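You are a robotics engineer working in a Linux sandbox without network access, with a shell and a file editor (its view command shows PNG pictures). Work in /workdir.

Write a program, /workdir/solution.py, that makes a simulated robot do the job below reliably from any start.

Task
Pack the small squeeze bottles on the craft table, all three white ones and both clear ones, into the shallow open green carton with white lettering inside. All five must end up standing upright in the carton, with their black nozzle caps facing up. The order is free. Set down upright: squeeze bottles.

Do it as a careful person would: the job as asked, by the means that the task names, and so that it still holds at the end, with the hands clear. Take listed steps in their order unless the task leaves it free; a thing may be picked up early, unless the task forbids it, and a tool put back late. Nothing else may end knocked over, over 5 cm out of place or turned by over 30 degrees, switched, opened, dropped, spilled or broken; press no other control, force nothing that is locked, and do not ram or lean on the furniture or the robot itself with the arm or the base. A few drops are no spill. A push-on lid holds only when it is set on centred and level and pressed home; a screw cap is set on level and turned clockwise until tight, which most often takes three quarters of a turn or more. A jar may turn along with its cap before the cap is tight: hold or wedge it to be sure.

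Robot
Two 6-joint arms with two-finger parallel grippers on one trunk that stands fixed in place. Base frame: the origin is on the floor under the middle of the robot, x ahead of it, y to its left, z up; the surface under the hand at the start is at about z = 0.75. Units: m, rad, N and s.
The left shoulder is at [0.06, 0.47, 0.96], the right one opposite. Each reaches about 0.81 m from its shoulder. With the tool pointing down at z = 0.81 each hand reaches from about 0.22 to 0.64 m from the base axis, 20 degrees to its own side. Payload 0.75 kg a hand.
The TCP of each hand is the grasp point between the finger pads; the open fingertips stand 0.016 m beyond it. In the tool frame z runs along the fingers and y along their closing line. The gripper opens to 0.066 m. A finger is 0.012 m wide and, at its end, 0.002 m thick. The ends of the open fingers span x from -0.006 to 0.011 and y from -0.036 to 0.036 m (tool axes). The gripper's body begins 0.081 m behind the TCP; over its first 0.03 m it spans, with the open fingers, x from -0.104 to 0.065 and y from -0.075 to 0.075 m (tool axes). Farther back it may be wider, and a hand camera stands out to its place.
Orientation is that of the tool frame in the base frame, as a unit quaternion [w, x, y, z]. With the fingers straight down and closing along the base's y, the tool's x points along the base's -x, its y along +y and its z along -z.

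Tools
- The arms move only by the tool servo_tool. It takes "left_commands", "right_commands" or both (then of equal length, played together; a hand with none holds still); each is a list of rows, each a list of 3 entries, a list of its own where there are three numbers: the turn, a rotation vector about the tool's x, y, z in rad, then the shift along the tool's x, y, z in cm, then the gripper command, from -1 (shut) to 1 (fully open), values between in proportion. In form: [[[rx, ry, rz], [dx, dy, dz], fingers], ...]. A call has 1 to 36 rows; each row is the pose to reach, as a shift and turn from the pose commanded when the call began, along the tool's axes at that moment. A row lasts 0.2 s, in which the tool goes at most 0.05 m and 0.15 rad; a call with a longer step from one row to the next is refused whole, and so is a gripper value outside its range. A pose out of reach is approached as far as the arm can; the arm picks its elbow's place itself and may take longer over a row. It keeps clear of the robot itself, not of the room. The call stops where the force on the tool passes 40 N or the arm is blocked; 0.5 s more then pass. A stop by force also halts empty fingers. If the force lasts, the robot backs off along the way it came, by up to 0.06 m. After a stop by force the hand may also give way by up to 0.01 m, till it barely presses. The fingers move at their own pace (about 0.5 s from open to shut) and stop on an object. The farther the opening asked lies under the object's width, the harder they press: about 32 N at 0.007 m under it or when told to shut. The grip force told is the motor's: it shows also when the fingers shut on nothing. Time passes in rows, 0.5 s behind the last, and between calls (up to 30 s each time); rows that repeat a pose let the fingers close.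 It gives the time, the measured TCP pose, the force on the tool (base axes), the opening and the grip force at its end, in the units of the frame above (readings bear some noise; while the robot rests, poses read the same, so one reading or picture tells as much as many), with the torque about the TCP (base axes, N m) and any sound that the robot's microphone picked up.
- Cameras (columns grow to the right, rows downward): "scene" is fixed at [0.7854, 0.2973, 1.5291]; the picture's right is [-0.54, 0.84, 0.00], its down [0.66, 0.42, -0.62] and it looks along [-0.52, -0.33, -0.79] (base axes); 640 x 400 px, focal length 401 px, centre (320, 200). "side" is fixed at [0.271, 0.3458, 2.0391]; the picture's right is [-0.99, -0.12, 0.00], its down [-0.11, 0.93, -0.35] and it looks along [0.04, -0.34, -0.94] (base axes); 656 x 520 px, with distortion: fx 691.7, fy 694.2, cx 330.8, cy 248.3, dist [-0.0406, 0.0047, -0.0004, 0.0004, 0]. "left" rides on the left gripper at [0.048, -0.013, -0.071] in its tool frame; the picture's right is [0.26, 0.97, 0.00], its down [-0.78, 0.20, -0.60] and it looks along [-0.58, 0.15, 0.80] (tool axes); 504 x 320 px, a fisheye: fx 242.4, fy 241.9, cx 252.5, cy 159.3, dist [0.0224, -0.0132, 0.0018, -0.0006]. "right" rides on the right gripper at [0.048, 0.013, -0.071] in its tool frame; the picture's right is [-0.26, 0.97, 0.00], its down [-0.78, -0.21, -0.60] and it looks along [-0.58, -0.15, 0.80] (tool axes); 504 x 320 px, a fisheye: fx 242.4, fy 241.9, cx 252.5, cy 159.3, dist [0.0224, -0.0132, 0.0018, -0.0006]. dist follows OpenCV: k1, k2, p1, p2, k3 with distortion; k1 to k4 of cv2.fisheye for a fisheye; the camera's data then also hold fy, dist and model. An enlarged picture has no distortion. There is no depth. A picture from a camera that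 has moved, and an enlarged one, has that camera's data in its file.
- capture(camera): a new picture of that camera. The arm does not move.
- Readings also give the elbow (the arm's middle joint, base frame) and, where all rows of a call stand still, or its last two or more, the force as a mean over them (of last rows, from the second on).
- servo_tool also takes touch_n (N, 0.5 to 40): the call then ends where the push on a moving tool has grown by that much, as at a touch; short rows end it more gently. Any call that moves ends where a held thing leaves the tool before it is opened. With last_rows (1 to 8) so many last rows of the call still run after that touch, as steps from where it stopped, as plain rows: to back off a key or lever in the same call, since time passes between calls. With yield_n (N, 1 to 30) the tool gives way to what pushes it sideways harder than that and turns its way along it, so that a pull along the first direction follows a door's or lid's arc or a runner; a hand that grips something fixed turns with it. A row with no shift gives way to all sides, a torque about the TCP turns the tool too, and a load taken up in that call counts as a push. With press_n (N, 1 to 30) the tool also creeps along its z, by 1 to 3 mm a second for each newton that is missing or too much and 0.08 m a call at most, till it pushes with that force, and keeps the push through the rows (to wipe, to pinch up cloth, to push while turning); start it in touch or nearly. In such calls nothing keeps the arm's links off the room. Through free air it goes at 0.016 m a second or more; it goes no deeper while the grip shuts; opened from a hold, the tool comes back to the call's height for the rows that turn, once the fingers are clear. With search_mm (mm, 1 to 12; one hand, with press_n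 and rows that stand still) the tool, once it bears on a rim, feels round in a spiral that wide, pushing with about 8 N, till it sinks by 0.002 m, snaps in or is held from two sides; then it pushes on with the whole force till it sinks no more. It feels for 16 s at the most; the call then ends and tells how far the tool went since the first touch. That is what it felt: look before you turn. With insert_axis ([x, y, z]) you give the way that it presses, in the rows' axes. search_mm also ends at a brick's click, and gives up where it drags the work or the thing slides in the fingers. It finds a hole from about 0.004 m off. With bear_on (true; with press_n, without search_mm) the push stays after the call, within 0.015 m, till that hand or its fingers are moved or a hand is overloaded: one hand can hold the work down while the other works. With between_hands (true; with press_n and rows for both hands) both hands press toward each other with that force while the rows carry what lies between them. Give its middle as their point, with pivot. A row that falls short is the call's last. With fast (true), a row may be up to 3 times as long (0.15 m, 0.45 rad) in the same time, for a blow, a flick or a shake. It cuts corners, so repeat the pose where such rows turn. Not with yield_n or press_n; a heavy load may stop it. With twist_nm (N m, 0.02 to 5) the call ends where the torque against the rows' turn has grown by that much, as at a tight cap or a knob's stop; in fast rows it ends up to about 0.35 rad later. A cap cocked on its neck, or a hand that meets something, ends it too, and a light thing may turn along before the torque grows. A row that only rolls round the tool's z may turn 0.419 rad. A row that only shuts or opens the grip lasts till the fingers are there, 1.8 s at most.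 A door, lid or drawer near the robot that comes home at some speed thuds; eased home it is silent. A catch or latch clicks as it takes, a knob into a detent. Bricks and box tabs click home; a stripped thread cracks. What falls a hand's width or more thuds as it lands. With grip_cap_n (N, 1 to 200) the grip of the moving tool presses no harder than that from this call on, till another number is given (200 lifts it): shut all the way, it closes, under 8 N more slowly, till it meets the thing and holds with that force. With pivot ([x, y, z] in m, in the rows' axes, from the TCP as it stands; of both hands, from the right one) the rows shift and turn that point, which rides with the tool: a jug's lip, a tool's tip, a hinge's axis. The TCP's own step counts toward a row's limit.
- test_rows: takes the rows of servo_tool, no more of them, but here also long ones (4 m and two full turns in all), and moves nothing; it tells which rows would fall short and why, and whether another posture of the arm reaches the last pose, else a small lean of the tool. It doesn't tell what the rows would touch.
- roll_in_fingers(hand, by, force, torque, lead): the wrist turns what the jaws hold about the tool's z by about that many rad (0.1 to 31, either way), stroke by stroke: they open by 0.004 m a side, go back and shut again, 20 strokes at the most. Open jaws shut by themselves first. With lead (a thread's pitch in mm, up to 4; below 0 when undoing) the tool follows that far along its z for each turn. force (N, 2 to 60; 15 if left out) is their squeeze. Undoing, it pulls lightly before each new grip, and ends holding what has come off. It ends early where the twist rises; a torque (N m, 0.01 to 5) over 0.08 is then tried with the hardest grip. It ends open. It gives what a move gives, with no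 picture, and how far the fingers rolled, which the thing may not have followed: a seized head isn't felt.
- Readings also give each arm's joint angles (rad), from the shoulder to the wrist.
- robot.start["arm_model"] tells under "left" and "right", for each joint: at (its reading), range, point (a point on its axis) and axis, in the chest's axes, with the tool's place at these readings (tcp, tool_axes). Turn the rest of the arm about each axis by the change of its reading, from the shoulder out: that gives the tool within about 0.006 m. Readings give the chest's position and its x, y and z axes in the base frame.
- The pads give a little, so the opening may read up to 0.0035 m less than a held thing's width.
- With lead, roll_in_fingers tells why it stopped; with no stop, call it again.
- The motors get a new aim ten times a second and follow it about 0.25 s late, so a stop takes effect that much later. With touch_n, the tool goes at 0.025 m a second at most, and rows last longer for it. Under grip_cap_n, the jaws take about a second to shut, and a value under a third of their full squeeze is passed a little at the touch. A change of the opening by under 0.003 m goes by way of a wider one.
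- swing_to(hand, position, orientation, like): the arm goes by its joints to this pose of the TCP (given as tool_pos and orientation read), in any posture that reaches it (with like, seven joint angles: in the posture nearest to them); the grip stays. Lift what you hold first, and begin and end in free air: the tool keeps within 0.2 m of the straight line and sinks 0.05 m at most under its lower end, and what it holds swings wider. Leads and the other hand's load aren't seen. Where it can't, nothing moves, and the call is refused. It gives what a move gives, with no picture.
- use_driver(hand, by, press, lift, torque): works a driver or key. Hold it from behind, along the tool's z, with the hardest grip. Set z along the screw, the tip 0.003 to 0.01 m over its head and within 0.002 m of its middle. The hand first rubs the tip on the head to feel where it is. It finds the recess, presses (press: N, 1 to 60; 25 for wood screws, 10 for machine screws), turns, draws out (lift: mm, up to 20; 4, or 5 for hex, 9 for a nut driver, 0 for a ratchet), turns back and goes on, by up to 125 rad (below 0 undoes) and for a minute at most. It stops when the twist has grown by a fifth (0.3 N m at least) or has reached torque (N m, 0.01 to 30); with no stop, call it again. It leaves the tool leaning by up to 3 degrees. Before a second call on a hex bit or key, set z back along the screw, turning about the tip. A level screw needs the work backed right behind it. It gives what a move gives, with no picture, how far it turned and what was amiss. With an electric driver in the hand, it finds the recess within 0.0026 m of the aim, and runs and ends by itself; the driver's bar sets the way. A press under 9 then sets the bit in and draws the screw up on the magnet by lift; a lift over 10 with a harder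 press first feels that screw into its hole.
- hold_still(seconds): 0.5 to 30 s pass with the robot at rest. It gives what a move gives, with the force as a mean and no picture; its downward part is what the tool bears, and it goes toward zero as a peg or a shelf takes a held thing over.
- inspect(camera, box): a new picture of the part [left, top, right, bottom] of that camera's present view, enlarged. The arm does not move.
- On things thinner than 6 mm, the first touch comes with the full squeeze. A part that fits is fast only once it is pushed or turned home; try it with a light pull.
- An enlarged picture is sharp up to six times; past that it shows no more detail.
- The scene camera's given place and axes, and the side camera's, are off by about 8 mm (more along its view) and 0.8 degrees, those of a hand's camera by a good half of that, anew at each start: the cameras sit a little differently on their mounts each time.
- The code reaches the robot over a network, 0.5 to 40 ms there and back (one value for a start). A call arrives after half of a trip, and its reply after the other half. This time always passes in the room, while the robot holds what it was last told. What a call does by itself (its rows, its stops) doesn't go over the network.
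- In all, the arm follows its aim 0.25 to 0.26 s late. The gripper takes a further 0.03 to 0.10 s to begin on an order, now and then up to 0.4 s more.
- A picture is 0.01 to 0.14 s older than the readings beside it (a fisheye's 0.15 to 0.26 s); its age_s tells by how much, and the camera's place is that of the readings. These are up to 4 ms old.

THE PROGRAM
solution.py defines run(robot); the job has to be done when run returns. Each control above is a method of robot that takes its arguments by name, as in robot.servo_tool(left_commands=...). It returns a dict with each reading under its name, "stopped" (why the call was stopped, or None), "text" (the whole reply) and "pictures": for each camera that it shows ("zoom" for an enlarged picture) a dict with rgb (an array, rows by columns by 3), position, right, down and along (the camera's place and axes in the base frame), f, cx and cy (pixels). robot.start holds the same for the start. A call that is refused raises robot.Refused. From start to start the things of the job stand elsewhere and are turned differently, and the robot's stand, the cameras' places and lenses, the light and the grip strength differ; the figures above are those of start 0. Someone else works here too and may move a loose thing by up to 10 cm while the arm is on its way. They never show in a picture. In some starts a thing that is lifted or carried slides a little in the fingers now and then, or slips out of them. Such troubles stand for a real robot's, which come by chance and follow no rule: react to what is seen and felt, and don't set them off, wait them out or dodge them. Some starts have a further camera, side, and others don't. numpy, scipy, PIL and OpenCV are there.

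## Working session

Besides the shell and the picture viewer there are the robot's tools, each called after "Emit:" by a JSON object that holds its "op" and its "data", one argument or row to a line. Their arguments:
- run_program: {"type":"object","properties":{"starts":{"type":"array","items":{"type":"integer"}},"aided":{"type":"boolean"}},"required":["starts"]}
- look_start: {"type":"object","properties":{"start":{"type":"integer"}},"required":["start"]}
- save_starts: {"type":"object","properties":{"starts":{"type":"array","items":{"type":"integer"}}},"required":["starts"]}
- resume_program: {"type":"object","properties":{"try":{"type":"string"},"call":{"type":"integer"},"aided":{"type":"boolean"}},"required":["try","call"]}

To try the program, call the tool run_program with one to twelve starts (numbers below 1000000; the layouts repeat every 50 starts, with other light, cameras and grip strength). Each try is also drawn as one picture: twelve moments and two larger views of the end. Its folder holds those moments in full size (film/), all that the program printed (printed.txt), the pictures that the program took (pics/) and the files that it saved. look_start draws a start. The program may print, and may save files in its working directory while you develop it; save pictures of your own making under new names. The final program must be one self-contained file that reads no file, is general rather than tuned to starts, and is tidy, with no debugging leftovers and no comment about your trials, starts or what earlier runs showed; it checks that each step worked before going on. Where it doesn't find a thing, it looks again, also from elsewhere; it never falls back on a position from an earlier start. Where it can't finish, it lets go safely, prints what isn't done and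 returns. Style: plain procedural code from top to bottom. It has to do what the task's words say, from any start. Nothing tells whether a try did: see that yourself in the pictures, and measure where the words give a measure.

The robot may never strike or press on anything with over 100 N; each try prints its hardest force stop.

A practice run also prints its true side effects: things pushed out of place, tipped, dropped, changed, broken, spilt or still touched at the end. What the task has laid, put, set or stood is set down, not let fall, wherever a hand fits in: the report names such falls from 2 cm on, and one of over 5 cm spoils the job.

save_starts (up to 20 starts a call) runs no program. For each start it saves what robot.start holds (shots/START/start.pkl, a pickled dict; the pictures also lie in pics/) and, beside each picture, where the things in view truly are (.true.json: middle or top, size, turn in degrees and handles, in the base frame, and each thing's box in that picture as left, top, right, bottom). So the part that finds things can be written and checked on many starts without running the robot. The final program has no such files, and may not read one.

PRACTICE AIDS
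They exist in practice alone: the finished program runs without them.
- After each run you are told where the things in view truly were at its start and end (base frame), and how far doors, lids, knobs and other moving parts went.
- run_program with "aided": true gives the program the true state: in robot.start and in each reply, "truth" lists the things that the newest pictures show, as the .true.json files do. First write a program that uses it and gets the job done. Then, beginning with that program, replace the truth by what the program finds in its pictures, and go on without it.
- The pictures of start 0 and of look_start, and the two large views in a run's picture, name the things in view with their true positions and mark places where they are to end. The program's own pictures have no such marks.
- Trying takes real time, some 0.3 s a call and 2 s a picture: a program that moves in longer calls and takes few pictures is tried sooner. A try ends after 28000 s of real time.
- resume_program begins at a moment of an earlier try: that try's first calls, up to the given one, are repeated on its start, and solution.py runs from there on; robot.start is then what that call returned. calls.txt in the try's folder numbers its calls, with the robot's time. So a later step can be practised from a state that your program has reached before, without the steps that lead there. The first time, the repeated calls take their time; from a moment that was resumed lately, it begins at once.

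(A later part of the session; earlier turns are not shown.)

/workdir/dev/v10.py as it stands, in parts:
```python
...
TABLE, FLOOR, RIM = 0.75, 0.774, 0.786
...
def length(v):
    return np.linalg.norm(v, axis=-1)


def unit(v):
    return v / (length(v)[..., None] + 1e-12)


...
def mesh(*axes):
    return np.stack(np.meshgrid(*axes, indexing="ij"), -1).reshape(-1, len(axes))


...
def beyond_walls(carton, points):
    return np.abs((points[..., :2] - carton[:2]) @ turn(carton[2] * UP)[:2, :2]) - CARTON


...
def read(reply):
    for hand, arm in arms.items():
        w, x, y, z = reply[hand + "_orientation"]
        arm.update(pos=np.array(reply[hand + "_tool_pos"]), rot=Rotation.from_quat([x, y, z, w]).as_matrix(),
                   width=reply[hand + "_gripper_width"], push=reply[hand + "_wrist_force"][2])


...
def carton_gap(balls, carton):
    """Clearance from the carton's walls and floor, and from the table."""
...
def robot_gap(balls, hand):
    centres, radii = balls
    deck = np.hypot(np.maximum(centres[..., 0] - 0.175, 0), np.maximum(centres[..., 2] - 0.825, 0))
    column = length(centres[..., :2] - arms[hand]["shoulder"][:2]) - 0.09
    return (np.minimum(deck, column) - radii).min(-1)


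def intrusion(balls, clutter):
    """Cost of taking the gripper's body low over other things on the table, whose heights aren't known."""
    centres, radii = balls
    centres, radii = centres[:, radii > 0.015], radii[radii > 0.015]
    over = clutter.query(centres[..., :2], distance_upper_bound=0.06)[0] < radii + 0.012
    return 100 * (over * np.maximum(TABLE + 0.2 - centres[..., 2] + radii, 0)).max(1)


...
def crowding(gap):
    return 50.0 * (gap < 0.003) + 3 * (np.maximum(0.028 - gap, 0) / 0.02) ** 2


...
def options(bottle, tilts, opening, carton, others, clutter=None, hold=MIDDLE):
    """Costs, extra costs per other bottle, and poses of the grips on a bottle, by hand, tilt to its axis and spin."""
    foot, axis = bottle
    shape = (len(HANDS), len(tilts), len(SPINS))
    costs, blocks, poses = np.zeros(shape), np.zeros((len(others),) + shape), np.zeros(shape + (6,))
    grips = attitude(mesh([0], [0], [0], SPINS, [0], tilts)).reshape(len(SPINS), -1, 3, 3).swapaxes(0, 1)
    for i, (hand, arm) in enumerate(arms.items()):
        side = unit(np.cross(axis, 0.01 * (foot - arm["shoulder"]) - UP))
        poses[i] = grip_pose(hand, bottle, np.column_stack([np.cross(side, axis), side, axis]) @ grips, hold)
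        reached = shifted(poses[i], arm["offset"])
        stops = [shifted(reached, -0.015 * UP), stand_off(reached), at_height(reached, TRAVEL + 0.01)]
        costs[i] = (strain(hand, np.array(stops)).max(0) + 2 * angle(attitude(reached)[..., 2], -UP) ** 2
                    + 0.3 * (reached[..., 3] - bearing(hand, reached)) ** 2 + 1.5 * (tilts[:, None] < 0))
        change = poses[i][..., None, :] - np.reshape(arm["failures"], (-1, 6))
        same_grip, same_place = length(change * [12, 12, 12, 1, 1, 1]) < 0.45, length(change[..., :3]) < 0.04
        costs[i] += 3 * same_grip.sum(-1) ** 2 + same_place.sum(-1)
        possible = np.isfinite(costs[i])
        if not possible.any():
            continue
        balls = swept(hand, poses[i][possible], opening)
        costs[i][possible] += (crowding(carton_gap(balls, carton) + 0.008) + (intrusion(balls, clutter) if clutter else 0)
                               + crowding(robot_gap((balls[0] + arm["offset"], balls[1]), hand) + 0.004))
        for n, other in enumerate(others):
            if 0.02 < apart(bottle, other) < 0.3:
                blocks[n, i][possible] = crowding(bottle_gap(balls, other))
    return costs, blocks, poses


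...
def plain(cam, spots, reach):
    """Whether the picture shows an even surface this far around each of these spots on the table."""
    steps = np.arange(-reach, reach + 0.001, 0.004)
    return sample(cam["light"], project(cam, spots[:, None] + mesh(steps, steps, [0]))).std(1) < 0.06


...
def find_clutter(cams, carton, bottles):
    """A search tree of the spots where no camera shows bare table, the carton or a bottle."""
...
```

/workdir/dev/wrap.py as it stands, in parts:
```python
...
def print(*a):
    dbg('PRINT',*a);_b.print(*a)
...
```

```bash
cd /workdir; sed -n 900,1290p dev/v10.py
```

```text
    arm = arms[hand]
    read(robot.hold_still(seconds=0.5))
    cam = dict(develop(robot.capture(camera=hand)["pictures"][hand]), name=hand, range=0.42, lean=0.04, **arm["mount"])
    return carried(cam, arm["pos"], arm["rot"] @ arm["skew"])


def look_down(robot, hand, spot, distance):
    """Takes an empty hand's picture of a spot on the table and leaves the hand there. None if it can't."""
    arm = arms[hand]
    poses = np.array([np.r_[spot + arm["offset"], bearing(hand, spot), 0, tilt] for tilt in (0.4, 0.6, 0.2, 0)])
    poses = shifted(backed(poses, distance), 0.035 * attitude(poses)[..., 0])
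    poses = poses[np.isfinite(strain(hand, poses) + strain(hand, at_height(poses, TRAVEL))) & (poses[:, 2] > STAND_OFF)]
    if holding(hand) or not len(poses) or not set_out(robot, hand, poses[0]):
        return None
    return hand_view(robot, hand)


def align(hand, cam, carton, spread, grid, least, share=1):
    """Corrects an arm's offset and skew by where its camera sees the mapped carton."""
    arm = arms[hand]
    x, score = fit_carton(carried(cam, -arm["offset"]), carton, arm["pos"] - arm["offset"], np.array(spread), grid)
    dbg("align", hand, np.round(1000 * x[:3], 1), np.round(np.degrees(x[3:]), 1), score, "offset", np.round(1000 * (arm["offset"] + x[:3]), 1))
    if score > least:
        arm["offset"] = arm["offset"] + share * x[:3]
        arm["skew"] = arm["rot"].T @ turn(share * x[3:]) @ arm["rot"] @ arm["skew"]
    return score > least


def align_arms(robot, carton):
    """Lets each free hand look at the carton, unless it has seen it in this place already."""
    steps, leans = np.arange(-0.052, 0.053, 0.004), (-0.05, 0, 0.05)
    for hand, arm in arms.items():
        for distance in (0.23, 0.29):
            if arm["aligned_on"] is not None and length(arm["aligned_on"] - carton[:2]) < 0.03:
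                break
            cam = look_down(robot, hand, np.r_[carton[:2], TABLE], distance)
            if cam and align(hand, cam, carton, [0.02, 0.02, 0.006, 0.05, 0.05, 0.05],
                             mesh(steps, steps, [0], leans, leans, leans), 0.35):
                arm["aligned_on"] = carton[:2]
            park(robot, hand)


def locate_carton(cams):
    """The carton as the first camera with a clear view shows it, or None. The others are moved to agree with it."""
    sightings = [find_carton(cam) for cam in cams]
    dbg("carton", *[x for cam, (seen, score) in zip(cams, sightings) for x in (cam["name"], seen, float(score))])
    carton, best = max(sightings, key=lambda sighting: min(sighting[1], LIKELY))
    for cam, (seen, score) in zip(cams, sightings):
        if cam["name"] in eyes and score > FAINT and length(seen[:2] - carton[:2]) < 0.06:
            rot = turn(((carton[2] - seen[2] + np.pi / 2) % np.pi - np.pi / 2) * UP)
            cam.update(carried(cam, np.r_[carton[:2], 0] - rot @ np.r_[seen[:2], 0], rot))
            eyes[cam["name"]] = placement(cam)
    return carton if best > FAINT else None


def lookouts(robot):
    """The hands' pictures of the carton, then of more and more of the table."""
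    centres = [np.r_[arm["aligned_on"], TABLE] for arm in arms.values() if arm["aligned_on"] is not None]
    visits = [(hand, spot) for spot in centres[:1] for hand in HANDS]
    for hand, spot in visits + [(HANDS[int(spot[1] < 0)], spot) for spot in LOOKOUTS]:
        cam = look_down(robot, hand, spot, 0.3)
        park(robot, hand)
        if cam:
            yield carried(cam, -arms[hand]["offset"])


def searches(robot, cams):
    """Pictures with the slopes to try in them. Leaning comes last, since a standing bottle can look much like it."""
    tried = []
    for cam in itertools.chain(cams, lookouts(robot)):
        tried.append(cam)
        yield cam, STANDING
    for cam in tried:
        yield cam, LEANING


def zoomed_score(robot, cam, bottle):
    """How well a doubtful bottle fits in an enlarged picture of a fixed camera."""
    (u, v), (height, width) = project(cam, middle(bottle) + 0.012 * bottle[1]), cam["light"].shape
    half = 0.11 * cam["f"] / length(cam["position"] - middle(bottle))
    box = np.clip([u - half, v - half, u + half, v + half], 0, [width, height] * 2).astype(int)
    zoom = develop(robot.inspect(camera=cam["name"], box=box.tolist())["pictures"]["zoom"])
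    prior = resting(bottle, bottle[0], 0.02, 0.002, 1)
    fits = bottles_near(dict(zoom, position=cam["position"]), bottle, 0.004, 0.002, prior, 1)
    return max(score for _, score in fits)


def survey(robot, hints):
    """The carton and the bottles that are in no hand; looks from further places while any is missing.

    A doubtful bottle counts if another picture showed it there too, or if it is among the hints.
    """
    cams = [fixed_view(robot, name) for name in eyes]
    carton, bottles = locate_carton(cams), []
    expected = BOTTLES - sum(map(holding, HANDS))
    for cam, slopes in searches(robot, cams):
        if carton is None and cam["name"] in HANDS:
            carton = locate_carton([cam])
        if carton is None:
            continue
        fits = find_bottles(cam, carton, slopes)
        all_standing = sum(score > SURE for _, score in fits) >= expected
        if slopes == STANDING and (not all_standing or any(arm["failures"] for arm in arms.values())):
            fits = find_bottles(cam, carton, STANDING + LYING)
        doubtful = []
        for bottle, score in fits:
            known = any(apart(bottle, other) < 0.034 or same_cap(cam, bottle, other) for other in bottles)
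            if len(bottles) < expected and score > (FAINT if upright(bottle) else LIKELY) and not known:
                s0 = score
                if score < SURE and cam["name"] not in HANDS:
                    score = zoomed_score(robot, cam, bottle)
                dbg("bottle", cam["name"], bottle[0], "" if upright(bottle) else bottle[1], s0, score)
                hinted = any(apart(bottle, hint) < 0.015 and bottle[1] @ hint[1] > 0.9 for hint in hints)
                if score > LIKELY:
                    (bottles if score > SURE or hinted else doubtful).append(bottle)
        hints = hints + doubtful
        align_arms(robot, carton)
        if len(bottles) == expected:
            break
    return carton, bottles


def plain(cam, spots, reach):
    """Whether the picture shows an even surface this far around each of these spots on the table."""
    steps = np.arange(-reach, reach + 0.001, 0.004)
    return sample(cam["light"], project(cam, spots[:, None] + mesh(steps, steps, [0]))).std(1) < 0.06


def bare_spots(cam, carton):
    """Spots in front of the robot, clear of the carton, that have bare table all around."""
    spots = mesh(np.arange(0.28, 0.49, 0.05), np.arange(-0.3, 0.31, 0.06), [TABLE])
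    return spots[plain(cam, spots, 0.04) & (beyond_walls(carton, spots).max(1) > 0.06)]


def find_clutter(cams, carton, bottles):
    """A search tree of the spots where no camera shows bare table, the carton or a bottle."""
    spots = mesh(np.arange(0.25, 0.9, 0.015), np.arange(-0.8, 0.8, 0.015), [TABLE])
    known = np.reshape([foot + z * axis for foot, axis in bottles for z in np.linspace(0, 0.12, 5)], (-1, 3))
    other = beyond_walls(carton, spots).max(1) > 0.06
    for cam in cams:
        sight_gaps = length(np.cross(unit(spots - cam["position"])[:, None], known - cam["position"]))
        other &= ~plain(cam, spots, 0.012) & (sight_gaps > 0.045).all(1)
    return KDTree(spots[other, :2])


def disturbed(robot, hand, carton, bottles):
    """Whether a fixed camera shows the carton or a bottle somewhere else than on the map."""
    for name in eyes:
        cam = fixed_view(robot, name)
        (seen, score), unmoved = find_carton(cam), carton_score(cam, carton)[0]
        change = length(seen[:2] - carton[:2]) + CARTON[0] * abs(np.sin(seen[2] - carton[2]))
        gripper = unit(arms[hand]["pos"] - arms[hand]["offset"] - cam["position"])
        new = [bottle for bottle, fit in find_bottles(cam, carton, STANDING)
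               if fit > SURE and angle(unit(middle(bottle) - cam["position"]), gripper) > 0.08
               and not any(apart(bottle, other) < 0.025 or same_cap(cam, bottle, other) for other in bottles)]
        dbg("watch", name, 1000 * change, float(score), float(unmoved), new or "")
        if new or (change > 0.01 and score > max(FAINT, unmoved + 0.12)):
            dbg("DISTURBED", seen)
            return True
        if unmoved > FAINT:
            break
    return False


# ---------------------------------------------------------------- taking a bottle and setting it down

def sight(robot, hand, bottle, radius):
    """The bottle nearest to where it is expected in the arm's readings, or None. A standing one shows the vertical."""
    arm, first = arms[hand], radius > 0.02
    prior = resting(bottle, arm["pos"], *((0.07, 0.008, 1) if first else (0.025, 0.002, 0.3 * radius)))
    cam = hand_view(robot, hand)
    fits = bottles_near(cam, bottle, radius, radius / 2, prior, 4 if first else 2)
    dbg("look", radius, "tcp", arm["pos"], *["%s%s %.2f" % (np.round(1000 * (f[0][0] - bottle[0])), np.round(np.degrees(f[0][1] - bottle[1]), 1), f[1]) for f in fits])
    fits = [(seen, score) for seen, score in fits if score > LIKELY and apart(seen, bottle) < radius + 0.012]
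    if not fits:
        return None
    (foot, axis), score = max(fits, key=lambda fit: fit[1] - 10 * apart(fit[0], bottle))
    if not upright(bottle):
        # A weak fit tells the direction, but not the distance.
        ray = middle((foot, axis)) - cam["position"]
        return foot + (score < SURE) * ray * ((middle(bottle) - cam["position"])[2] / ray[2] - 1), axis
    if length(middle(bottle) - arm["pos"]) < 0.05:
        return middle((foot, axis)) - MIDDLE * UP, UP
    fix = turn_between(axis, UP)
    arm["skew"] = arm["rot"].T @ fix @ arm["rot"] @ arm["skew"]
    return arm["pos"] + fix @ (foot - arm["pos"]), UP


def close_in(robot, hand, pose, tolerance, near_table):
    """Like settle. Near the table it goes by touch, and fingertips that meet it a little early are there too."""
    if not near_table:
        return settle(robot, hand, pose, tolerance)
    return settle(robot, hand, pose, tolerance, touch_n=12) or length(pose[:3] - arms[hand]["pos"]) < 0.014


def pick(robot, step, carton, bottles):
    """Closes in on a bottle under the hand's camera, grips it and lifts it. True if it is in the hand."""
    hand, mapped, (hold, opening) = step["hand"], step["bottle"], step["pinch"]
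    arm, others = arms[hand], [bottle for bottle in bottles if bottle is not mapped]

    def grip(bottle):
        return grip_pose(hand, bottle, turn_between(mapped[1], bottle[1]) @ attitude(step["take"]), hold)

    arm["opening"] = opening
    cap_behind_camera = attitude(step["take"])[:, 0] @ mapped[1] > 0
    lookout = stand_off(shifted(step["take"], arm["offset"] + cap_behind_camera * mapped[1] * [0.06, 0.06, 0]))
    if not set_out(robot, hand, lookout) or disturbed(robot, hand, carton, bottles):
        return False
    bottle = sight(robot, hand, (mapped[0] + arm["offset"], mapped[1]), 0.05)
    if bottle is None:
        return False
    found = bottle[0] - arm["offset"], bottle[1]
    if any(apart(found, other) < apart(found, mapped) for other in others) or (
            apart(found, mapped) > 0.02 and clearance(hand, grip(bottle), opening, others) < 0.003):
        return False
    if length((stand_off(grip(bottle)) - lookout)[:2]) > 0.01 and not move(robot, hand, stand_off(grip(bottle))):
        return False
    for back, tolerance, radius in ((0.075, 0.012, 0.016), (0.035, 0.006, 0.01), (0, 0.003, 0.01)):
        if not close_in(robot, hand, backed(grip(bottle), back), tolerance, not (back or upright(bottle))):
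            return False
        seen = sight(robot, hand, bottle, radius)
        if seen is None and back and upright(bottle):
            return False
        bottle = seen or bottle
    pose = grip(bottle)
    if length(pose[:3] - arm["pos"]) > 0.004 and not close_in(robot, hand, pose, 0.003, not upright(bottle)):
        return False
    if not fingers(robot, hand, SHUT) or abs(arm["width"] - 2 * RADIUS + 0.003) > 0.005:
        fingers(robot, hand, opening)
        return False
    axes = arm["rot"] @ arm["skew"]
    arm["load"] = (bottle[0] - arm["pos"]) @ axes, bottle[1] @ axes
    arm["origin"] = dict(hand=hand, goal=found, put=step["take"])
    return move(robot, hand, at_height(aim(hand), TRAVEL + 0.01), 0.025) and holding(hand)


def check_load(robot, hand):
    """Measures anew how the bottle sits in the fingers. Returns the picture with the bottle blanked, or None."""
    arm, cam = arms[hand], hand_view(robot, hand)
    if not holding(hand):
        return None
    near, across = dict(cam, **arm["mount"]), np.array([0, 1, 0])
    centre, axis = middle(arm["load"]) * (1 - across), arm["load"][1]
    frame = np.column_stack([np.cross(across, axis), across, axis])

    def prior(feet, axes):
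        return np.c_[(feet + MIDDLE * axes - centre) @ frame / [0.002, 0.001, 0.015], axes @ frame[:, :2] / [0.15, 0.015]]

    fits = bottles_near(near, arm["load"], 0.004, 0.002, prior, 1)
    if max(score for _, score in fits) < 0.8:
        leans = turn(np.outer((-0.3, -0.15, 0, 0.15, 0.3), across)) @ axis
        for slide, lean in itertools.product((0, 0.012, 0.024, 0.036), leans):
            fits += bottles_near(near, (centre - slide * axis - MIDDLE * lean, lean), 0.006, 0.004, prior, 1)
    bottle, score = max(fits, key=lambda fit: fit[1] - 0.008 * (prior(*np.array(fit[0])[:, None]) ** 2).sum())
    dbg("held", np.round(1000 * (bottle[0] - arm["load"][0]), 1), "local", np.round(1000 * middle(bottle), 1), "axis", np.round(np.degrees((arm["rot"] @ arm["skew"] @ bottle[1])[:2]), 1), score, "w", arm["width"])
    if score > LIKELY:
        arm["load"] = bottle
    hull = cv2.convexHull(bottle_outline(near, arm["load"][0][None], arm["load"][1])[0][0].astype(np.int32))
    mask = cv2.dilate(cv2.fillConvexPoly(np.zeros(cam["green"].shape, np.uint8), hull, 1), np.ones((5, 5)))
    return dict(cam, green=np.where(mask, np.nan, cam["green"]))


def spot_load(robot, hand, bottles):
    """Corrects an arm's offset by where a fixed camera sees the upright bottle in its hand, if one can."""
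    arm = arms[hand]
    held = arm["pos"] - arm["offset"] + arm["rot"] @ arm["skew"] @ arm["load"][0], UP
    for name in eyes:
        cam = fixed_view(robot, name)
        fits = bottles_near(cam, held, 0.024, 0.002, resting(held, held[0], 0.02, 0.002, 0.02), 2)
        seen, score = max(fits, key=lambda fit: fit[1])
        dbg("spot", name, np.round(1000 * (middle(held) - middle(seen)), 1), score)
        if score > LIKELY and apart(seen, held) < 0.035 and not any(same_cap(cam, seen, other) for other in bottles):
            arm["offset"] = arm["offset"] + TRUST * (middle(held) - middle(seen)) * [1, 1, 0]
            return


def carry_pose(step, height):
    """The pose, in the arm's readings, that holds the bottle true to its goal and this high above it."""
    arm, (foot, axis), rot = arms[step["hand"]], step["goal"], attitude(step["put"])
    rot = turn_between(rot @ arm["load"][1], axis) @ rot
    return pose_of(step["hand"], foot + arm["offset"] + height * UP - rot @ arm["load"][0], rot)


def touch_down(robot, step):
    """Lowers the bottle in short steps until it bears, then eases the push. False if it is held up too high."""
    hand = step["hand"]
    arm = arms[hand]
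    for _ in range(16):
        before = arm["pos"][2]
        if not move(robot, hand, shifted(aim(hand), -0.006 * UP), 0.006) or not holding(hand):
            return False
        height = arm["pos"][2] - carry_pose(step, 0)[2]
        touching = arm["push"] > (8 if before - arm["pos"][2] < 0.002 else 14)
        pressing = arm["pos"][2] - arm["aim"][0][2] > 0.022
        dbg("down", 1000 * (before - arm["pos"][2]), "h", 1000 * height)
        if height < 0.011 and (touching or pressing):
            return move(robot, hand, shifted(aim(hand), 0.006 * UP), 0.009)
        if pressing:
            break
    arm["offset"] = arm["offset"] + 0.003 * UP
    return False


def carry_over(robot, step):
    """Takes the held bottle to above its goal, high enough to pass over the others."""
    hand = step["hand"]
    if arms[hand]["parked"] and not move(robot, hand, beside(hand)):
        return False
    if not check_load(robot, hand):
        return False
    over = carry_pose(step, 0)
    height = max(TRAVEL, over[2] + FLOOR + 0.145 - step["goal"][0][2])
    if arms[hand]["pos"][2] < height - 0.01 and not settle(robot, hand, at_height(aim(hand), height), 0.01):
        return False
    return move(robot, hand, at_height(over, height), 0.035)


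def let_go(robot, hand, bottles):
    arms[hand]["load"] = None
    fingers(robot, hand, WIDE if clearance(hand, present_pose(hand), WIDE, bottles) > 0.01 else LOOSE)


def put(robot, step, carton, bottles):
    """Carries the held bottle to its goal, sets it down and lets go. True if it did."""
    hand = step["hand"]
    if not (carry_over(robot, step) and check_load(robot, hand)):
        return False
    for pose, tolerance in ((at_height(carry_pose(step, 0), TRAVEL - 0.02), 0.012), (carry_pose(step, 0.035), 0.008)):
        if not settle(robot, hand, pose, tolerance) or disturbed(robot, hand, carton, bottles):
            return False
    cam = check_load(robot, hand)
    if cam is None:
        return False
    if packed(step["goal"]):
        steps = np.arange(-0.012, 0.013, 0.003)
        align(hand, cam, carton, [0.005, 0.005, 0.003, 0.02, 0.02, 0.015], mesh(steps, steps, *[[0]] * 4), 0.1, TRUST)
        spot_load(robot, hand, bottles)
    dbg("goal", step["goal"][0], "local", (step["goal"][0][:2] - carton[:2]) @ turn(carton[2] * UP)[:2, :2])
    if not (settle(robot, hand, carry_pose(step, 0.035), 0.008) and settle(robot, hand, carry_pose(step, 0.02), 0.005)
            and touch_down(robot, step)):
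        return False
    let_go(robot, hand, bottles)
    return True


def put_back(robot, hand, bottles):
    """Sets a bottle that is still in the hand down where it was taken from."""
    step = arms[hand]["origin"]
    if carry_over(robot, step) and settle(robot, hand, carry_pose(step, 0.02), 0.005):
        touch_down(robot, step)
        let_go(robot, hand, bottles)
    park(robot, hand)


# ---------------------------------------------------------------- the job

def run(robot):
    set_up(robot)
    carton, bottles, step = None, [], None
    for rounds_left in range(ROUNDS, -1, -1):
        try:
            for hand in HANDS:
                park(robot, hand)
            carton, bottles = survey(robot, list(filter(packed, bottles)) + ([step["goal"]] if step else []))
            step = plan(robot, carton, bottles) if rounds_left and carton is not None else None
            if step is None:
                break
            hand = step["hand"]
            if not (holding(hand) or pick(robot, step, carton, bottles)):
                dbg("PICK FAILED")
                arms[hand]["failures"].append(step["take"])
            elif not put(robot, step, carton, [bottle for bottle in bottles if bottle is not step["bottle"]]):
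                dbg("PUT FAILED")
                arms[hand]["failures"].append(step["put"])
        except robot.Refused as refusal:
            print(f"A call was refused: {refusal}")
    for hand in filter(holding, HANDS):
        put_back(robot, hand, bottles)
    done, fallen = sum(map(packed, bottles)), sum(not upright(bottle) for bottle in bottles)
    if carton is None:
        print("Not done: the carton was not found.")
    elif done < BOTTLES:
        print(f"Not done: {done} of {BOTTLES} bottles stand in the carton; {len(bottles) - done - fallen} stand "
              f"outside it, {fallen} lie on their side and {BOTTLES - len(bottles)} were not seen.")
    else:
        print(f"All {BOTTLES} bottles stand upright in the carton.")
```

```bash
cd /workdir; cat t70.py; echo -----; cat t55.py; echo -----; cat dev/lg.py; echo -----; cat dev/wrap.py; echo -----; cat dev/final.py; echo ----; cat dev/drop2.py; cat dev/shove.py; cat dev/noside.py
```

```text
import sys,pickle,types,time;sys.path.insert(0,'dev')
import numpy as np,cv2
from PIL import Image
from lg import load
V=types.ModuleType('v');exec(open('dev/v10.py').read(),V.__dict__)
V.dbg=lambda *a:None
V.align_arms=lambda *a:None;V.lookouts=lambda r:iter(())
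V.zoomed_score=lambda r,cam,b:V.bottle_score(cam,b[0][None],b[1][None])[0]
ims=[]
for a in sys.argv[1:]:
    run,k=a.split(':');L=load(run)
    i=[i for i in range(1,int(k)) if 'scene' in L[i]['pictures'] and 'side' in L[i+1]['pictures']][-1]
    class R:
        start=L[0]
        def capture(camera): return L[i+(camera=='side')]
    V.set_up(R);c,B=V.survey(R,[]);cams=[V.fixed_view(R,n) for n in V.eyes]
    g=V.mesh(np.arange(0.9,0.15,-0.002),np.arange(0.8,-0.8,-0.002),[0.75])
    im=np.nan_to_num(V.sample(cams[0]['colour'],V.project(cams[0],g.reshape(-1,800,3)))).astype(np.uint8).copy()
    for cs,col,r in ((cams[:1],(0,0,255),1),(cams,(255,0,0),2)):
        for p in V.find_clutter(cs,c,B).data: cv2.circle(im,(int((0.8-p[1])/0.002),int((0.9-p[0])/0.002)),r,col,-1)
    ims.append(im)
Image.fromarray(np.vstack([np.hstack(ims[j:j+2]) for j in range(0,len(ims),2)])).save('m.png')
-----
import sys,pickle,types,time,re;sys.path.insert(0,'dev')
import numpy as np
from lg import load
V=types.ModuleType('v');exec(open(sys.argv[1]).read(),V.__dict__)
V.dbg=lambda *a:None
np.set_printoptions(precision=3,suppress=True,linewidth=220)
V.align_arms=lambda *a:None
V.lookouts=lambda r:iter(())
V.zoomed_score=lambda r,cam,b:V.bottle_score(cam,b[0][None],b[1][None])[0]
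for run in sys.argv[2:]:
    L=load(run)
    S=[i for i in range(1,len(L)-1) if L[i]['call']=='capture' and 'scene' in L[i]['pictures'] and L[i+1]['call']=='capture' and 'side' in L[i+1]['pictures']]
    for i in S:
        T=[t for t in (L[i].get('truth') or []) if 'squeeze' in t['name']]
        if all(t['centre'][2]>0.79 and abs(t['centre'][2]-0.794)<0.002 or abs(t['centre'][2]-0.818)<0.002 for t in T if 'centre' in t) and len(T)==5 and all('centre' in t for t in T): continue
        class R:
            start=L[0]
            def capture(camera): return L[i+(camera=='side')]
        V.set_up(R);V.arms['left']['failures']=[np.zeros(6)]
        c,B=V.survey(R,[])
        print(run,i,'n',len(B),'packed',sum(map(V.packed,B)),[np.r_[V.middle(b)-0.006*b[1],b[1]] for b in B if not V.upright(b)],'TRUE',[np.round(t.get('centre',t.get('top')),3) for t in T if 'centre' not in t or min(abs(t['centre'][2]-0.794),abs(t['centre'][2]-0.818))>0.002],flush=True)
-----
import pickle,cv2,glob,numpy as np
np.set_printoptions(precision=4, suppress=True, linewidth=200)
def load(run):
    d=run if '/' in run else sorted(glob.glob(f'/workdir/runs/*{run}'))[-1]
    L=pickle.load(open(d+'/log.pkl','rb'))
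    for e in L:
        for p in e['pictures'].values(): p['rgb']=cv2.imdecode(p['rgb'],1)
    return L
STD=('time','left_','right_','chest','left joints','right joints')
def notes(L):
    for i,e in enumerate(L):
        x=[l for l in e['text'].split('\n') if not l.startswith(STD) and l!='taken' and 'times; it has' not in l]
        if x or e['stopped']: print(i+1,e.get('time'),e['call'],e['stopped'],' | '.join(x)[:260])
if __name__=='__main__':
    import sys; notes(load(sys.argv[1]))
-----


# ---- dev wrapper
import pickle as _pk, builtins as _b, traceback as _tb, time as _tm
np.set_printoptions(precision=4, suppress=True, linewidth=200)
_LOG=[];_TXT=[];_NOW=[0.0]
def dbg(*a):
    _TXT.append('%6.1f #%d '%(_NOW[0],len(_LOG))+' '.join(('%.4g'%x if isinstance(x,float) else str(x)) for x in a))
def print(*a):
    dbg('PRINT',*a);_b.print(*a)
class _P:
    def __init__(s,r): s._r=r;s.start=r.start;s.Refused=r.Refused;s.truth=r.start.get('truth')
    def __getattr__(s,n):
        def f(**k):
            r=getattr(s._r,n)(**k)
            _NOW[0]=r.get('time',_NOW[0])
            if r.get('truth') is not None: s.truth=r['truth']
            e=dict(r);e['call']=n;e['args']={a:(b[-1] if a.endswith('commands') else b) for a,b in k.items()}
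            e['pictures']={c:{a:(b if a!='rgb' else cv2.imencode('.png',b)[1]) for a,b in p.items()} for c,p in r.get('pictures',{}).items()}
            _LOG.append(e)
            if r.get('stopped'): dbg('STOPPED',r['stopped'])
            return r
        return f
_run=run
def run(robot):
    e=dict(robot.start);e['call']='start';e['args']={};e['pictures']={c:{a:(b if a!='rgb' else cv2.imencode('.png',b)[1]) for a,b in p.items()} for c,p in e['pictures'].items()};_LOG.append(e)
    try: _run(_P(robot))
    except Exception:
        dbg(_tb.format_exc());_b.print(_tb.format_exc()[-600:])
    finally:
        _pk.dump(_LOG,open('log.pkl','wb'));open('dbg.txt','w').write('\n'.join(_TXT)+'\n')
-----
import re,sys
out=[]
for l in open(sys.argv[1]).read().split('\n'):
    t=l.strip()
    if t.startswith('dbg(') or t.startswith('if "fall short" in text: dbg(') or t=='s0 = score': continue
    out.append(l)
s='\n'.join(out)
s=s.replace('''        text = robot.test_rows(**rows(hand, path))["text"]
        return "fall short" not in text
''','''        return "fall short" not in robot.test_rows(**rows(hand, path))["text"]
''')
assert 'dbg' not in s
open('solution.py','w').write(s)
----

# ---- dev: induced drops at the top of the lift
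_pk0=pick;_N=[0]
def pick(robot,step,carton,bottles):
    ok=_pk0(robot,step,carton,bottles);hand=step['hand']
    if not ok or not packed(step['goal']) or not upright(step['bottle']): return ok
    _N[0]+=1
    rng=np.random.default_rng(int(robot.start['pictures']['scene']['rgb'].sum())+_N[0])
    if _N[0] in (2,5):
        a=rng.uniform(0,6.28);p=aim(hand);R=turn(0.45*np.array([np.cos(a),np.sin(a),0]))@attitude(p)
        move(robot,hand,pose_of(hand,p[:3]-0.02*UP,R),0.035);dbg('RECOVER induced drop',a)
        fingers(robot,hand,0.05);fingers(robot,hand,SHUT);arms[hand]['load']=None
        return False
    return ok
ROUNDS=22

# ---- dev: maps that are out of date, as if somebody had moved a thing after the survey
_sv=survey;_S=[0]
def survey(robot,hints):
    carton,bottles=_sv(robot,hints);_S[0]+=1
    rng=np.random.default_rng(int(robot.start['pictures']['scene']['rgb'].sum())+_S[0])
    a=rng.uniform(0,6.28);d=rng.uniform(0.015,0.1)*np.array([np.cos(a),np.sin(a),0])
    if carton is None or all(map(packed,bottles)): return carton,bottles
    if _S[0]==2:
        dbg('RECOVER shove carton',d)
        return carton+d,[(b[0]+d,b[1]) if packed(b) else b for b in bottles]
    if _S[0]==5:
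        dbg('RECOVER shove bottles',d)
        return carton,[b if packed(b) else (b[0]+d,b[1]) for b in bottles]
    return carton,bottles

# ---- dev: no side camera
_run2=run
def run(robot):
    robot.start['pictures'].pop('side',None)
    _run2(robot)
```

```bash
cd /workdir; python - <<'E'
s=open('dev/v10.py').read()
old=s[s.index('def find_clutter'):s.index('def disturbed')]
new='''def find_clutter(cams, carton, bottles):
    """A search tree of the larger patches where no camera shows bare table, the carton or a bottle."""
    xs, ys = np.arange(0.25, 0.9, 0.015), np.arange(-0.8, 0.8, 0.015)
    spots = mesh(xs, ys, [TABLE])
    known = np.reshape([foot + z * axis for foot, axis in bottles for z in np.linspace(0, 0.12, 5)], (-1, 3))
    other = beyond_walls(carton, spots).max(1) > 0.06
    for cam in cams:
        sight_gaps = length(np.cross(unit(spots - cam["position"])[:, None], known - cam["position"]))
        other &= ~plain(cam, spots, 0.012) & (sight_gaps > 0.045).all(1)
    patches = ndimage.label(other.reshape(len(xs), -1), np.ones((3, 3)))[0].ravel()
    return KDTree(spots[other & (np.bincount(patches)[patches] > 15), :2])


'''
s=s.replace(old,new)
s=s.replace('''        costs[i][possible] += (crowding(carton_gap(balls, carton) + 0.008) + (intrusion(balls, clutter) if clutter else 0)
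                               + crowding(robot_gap((balls[0] + arm["offset"], balls[1]), hand) + 0.004))
''','''        costs[i][possible] += (crowding(carton_gap(balls, carton) + 0.008)
                               + crowding(robot_gap((balls[0] + arm["offset"], balls[1]), hand) + 0.004))
        if clutter is not None:
            costs[i][possible] += intrusion(balls, clutter)
''')
open('dev/v10.py','w').write(s)
E
ls runs | tail -30; python - <<'E'
from scipy.spatial import KDTree
import numpy as np
t=KDTree(np.zeros((0,2)));print(t.query(np.zeros((3,4,2)),distance_upper_bound=0.06)[0])
print(np.cross(np.ones((5,1,3)),np.zeros((0,3))).shape)
E
grep -n "aside" runs/031_start620/dbg.txt | cut -c1-260
```

```text
025_start31
025_start32
025_start33
027_start30
027_start31
027_start33
027_start83
028_start206
028_start30
028_start556
028_start71
028_start73
028_start76
028_start78
028_start82
029_start122
029_start124
029_start125
029_start127
029_start129
029_start130
029_start176
029_start33
030_start516
031_start620
031_start623
031_start626
031_start628
031_start631
031_start633
[[inf inf inf inf]
 [inf inf inf inf]
 [inf inf inf inf]]
(5, 0, 3)
159: 221.5 #138 aside 10.4 right (0.05, 0.06) [ 0.2711 -0.1999  0.7681 -0.619  -0.7843 -0.0408] take [ 0.2418 -0.237   0.7732  0.9027  0.      0.0409] goal [ 0.4669 -0.2138  0.768  -0.7374  0.6755  0.    ] put [-0.7416  0.0046  0.    ]
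175: 245.2 #149 aside 17.43 right (0.05, 0.06) [ 0.3516 -0.1476  0.768  -0.6173 -0.7858 -0.0389] take [ 0.3183 -0.1931  0.773   0.9153  0.2613  0.6511] goal [ 0.48 -0.18  0.75  0.    0.    1.  ] put [-1.2287  0.     -0.9599]
191: 274.4 #162 aside 21.39 right (0.05, 0.06) [ 0.3519 -0.1477  0.7678 -0.6194 -0.7844 -0.0327] take [ 0.3185 -0.1931  0.7732  0.9111  0.2614  0.6447] goal [ 0.48 -0.18  0.75  0.    0.    1.  ] put [-1.2287  0.     -0.9599]
207: 303.7 #175 aside 31.37 right (0.05, 0.06) [ 0.3519 -0.1477  0.7679 -0.6201 -0.7836 -0.0365] take [ 0.3184 -0.1931  0.7731  0.9111  0.2613  0.6487] goal [ 0.48 -0.18  0.75  0.    0.    1.  ] put [-1.2287  0.     -0.9599]
223: 333.3 #188 aside 13.37 right (0.05, 0.06) [ 0.3519 -0.1476  0.768  -0.6176 -0.7856 -0.037 ] take [ 0.3227 -0.1848  0.7732  0.9046 -0.0003  0.037 ] goal [ 0.5169 -0.2138  0.768  -0.7374  0.6755  0.    ] put [-0.7416  0.005   0.    ]
268: 407.6 #232 aside 8.168 right (0.05, 0.06) [ 0.5071 -0.2085  0.7646 -0.7147  0.6989  0.027 ] take [ 0.4649 -0.1673  0.7713  2.3672 -0.005  -0.4093] goal [ 0.33 -0.24  0.75  0.    0.    1.  ] put [-0.8658 -0.      1.1345]
449: 662.4 #402 aside 6.548 right (0.05, 0.06) [ 0.3532 -0.3359  0.7682  0.4023 -0.915  -0.0297] take [ 0.3784 -0.3934  0.7692 -1.1567  0.0032 -0.8151] goal [ 0.43 -0.18  0.75  0.    0.    1.  ] put [1.7115 0.     0.7854]
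473: 705.4 #425 aside 10.53 right (0.05, 0.06) [ 0.3536 -0.3365  0.7682  0.4001 -0.916  -0.0291] take [ 0.3787 -0.394   0.7692 -1.159   0.0032 -0.8145] goal [ 0.43 -0.18  0.75  0.    0.    1.  ] put [1.7115 0.     0.7854]
497: 747.4 #449 aside 11.78 right (0.05, 0.06) [ 0.353  -0.3364  0.7684  0.403  -0.9146 -0.033 ] take [ 0.3766 -0.3901  0.7735  1.9857 -0.0032  0.8184] goal [ 0.28 -0.18  0.75  0.    0.    1.  ] put [-0.1259  0.     -0.7854]
```

```bash
cd /workdir; python t70.py 031_start620:137 031_start623:200 031_start626:200 031_start628:200 031_start631:200 031_start633:200 2>&1 | tail -3
```

```text
(no output)
```

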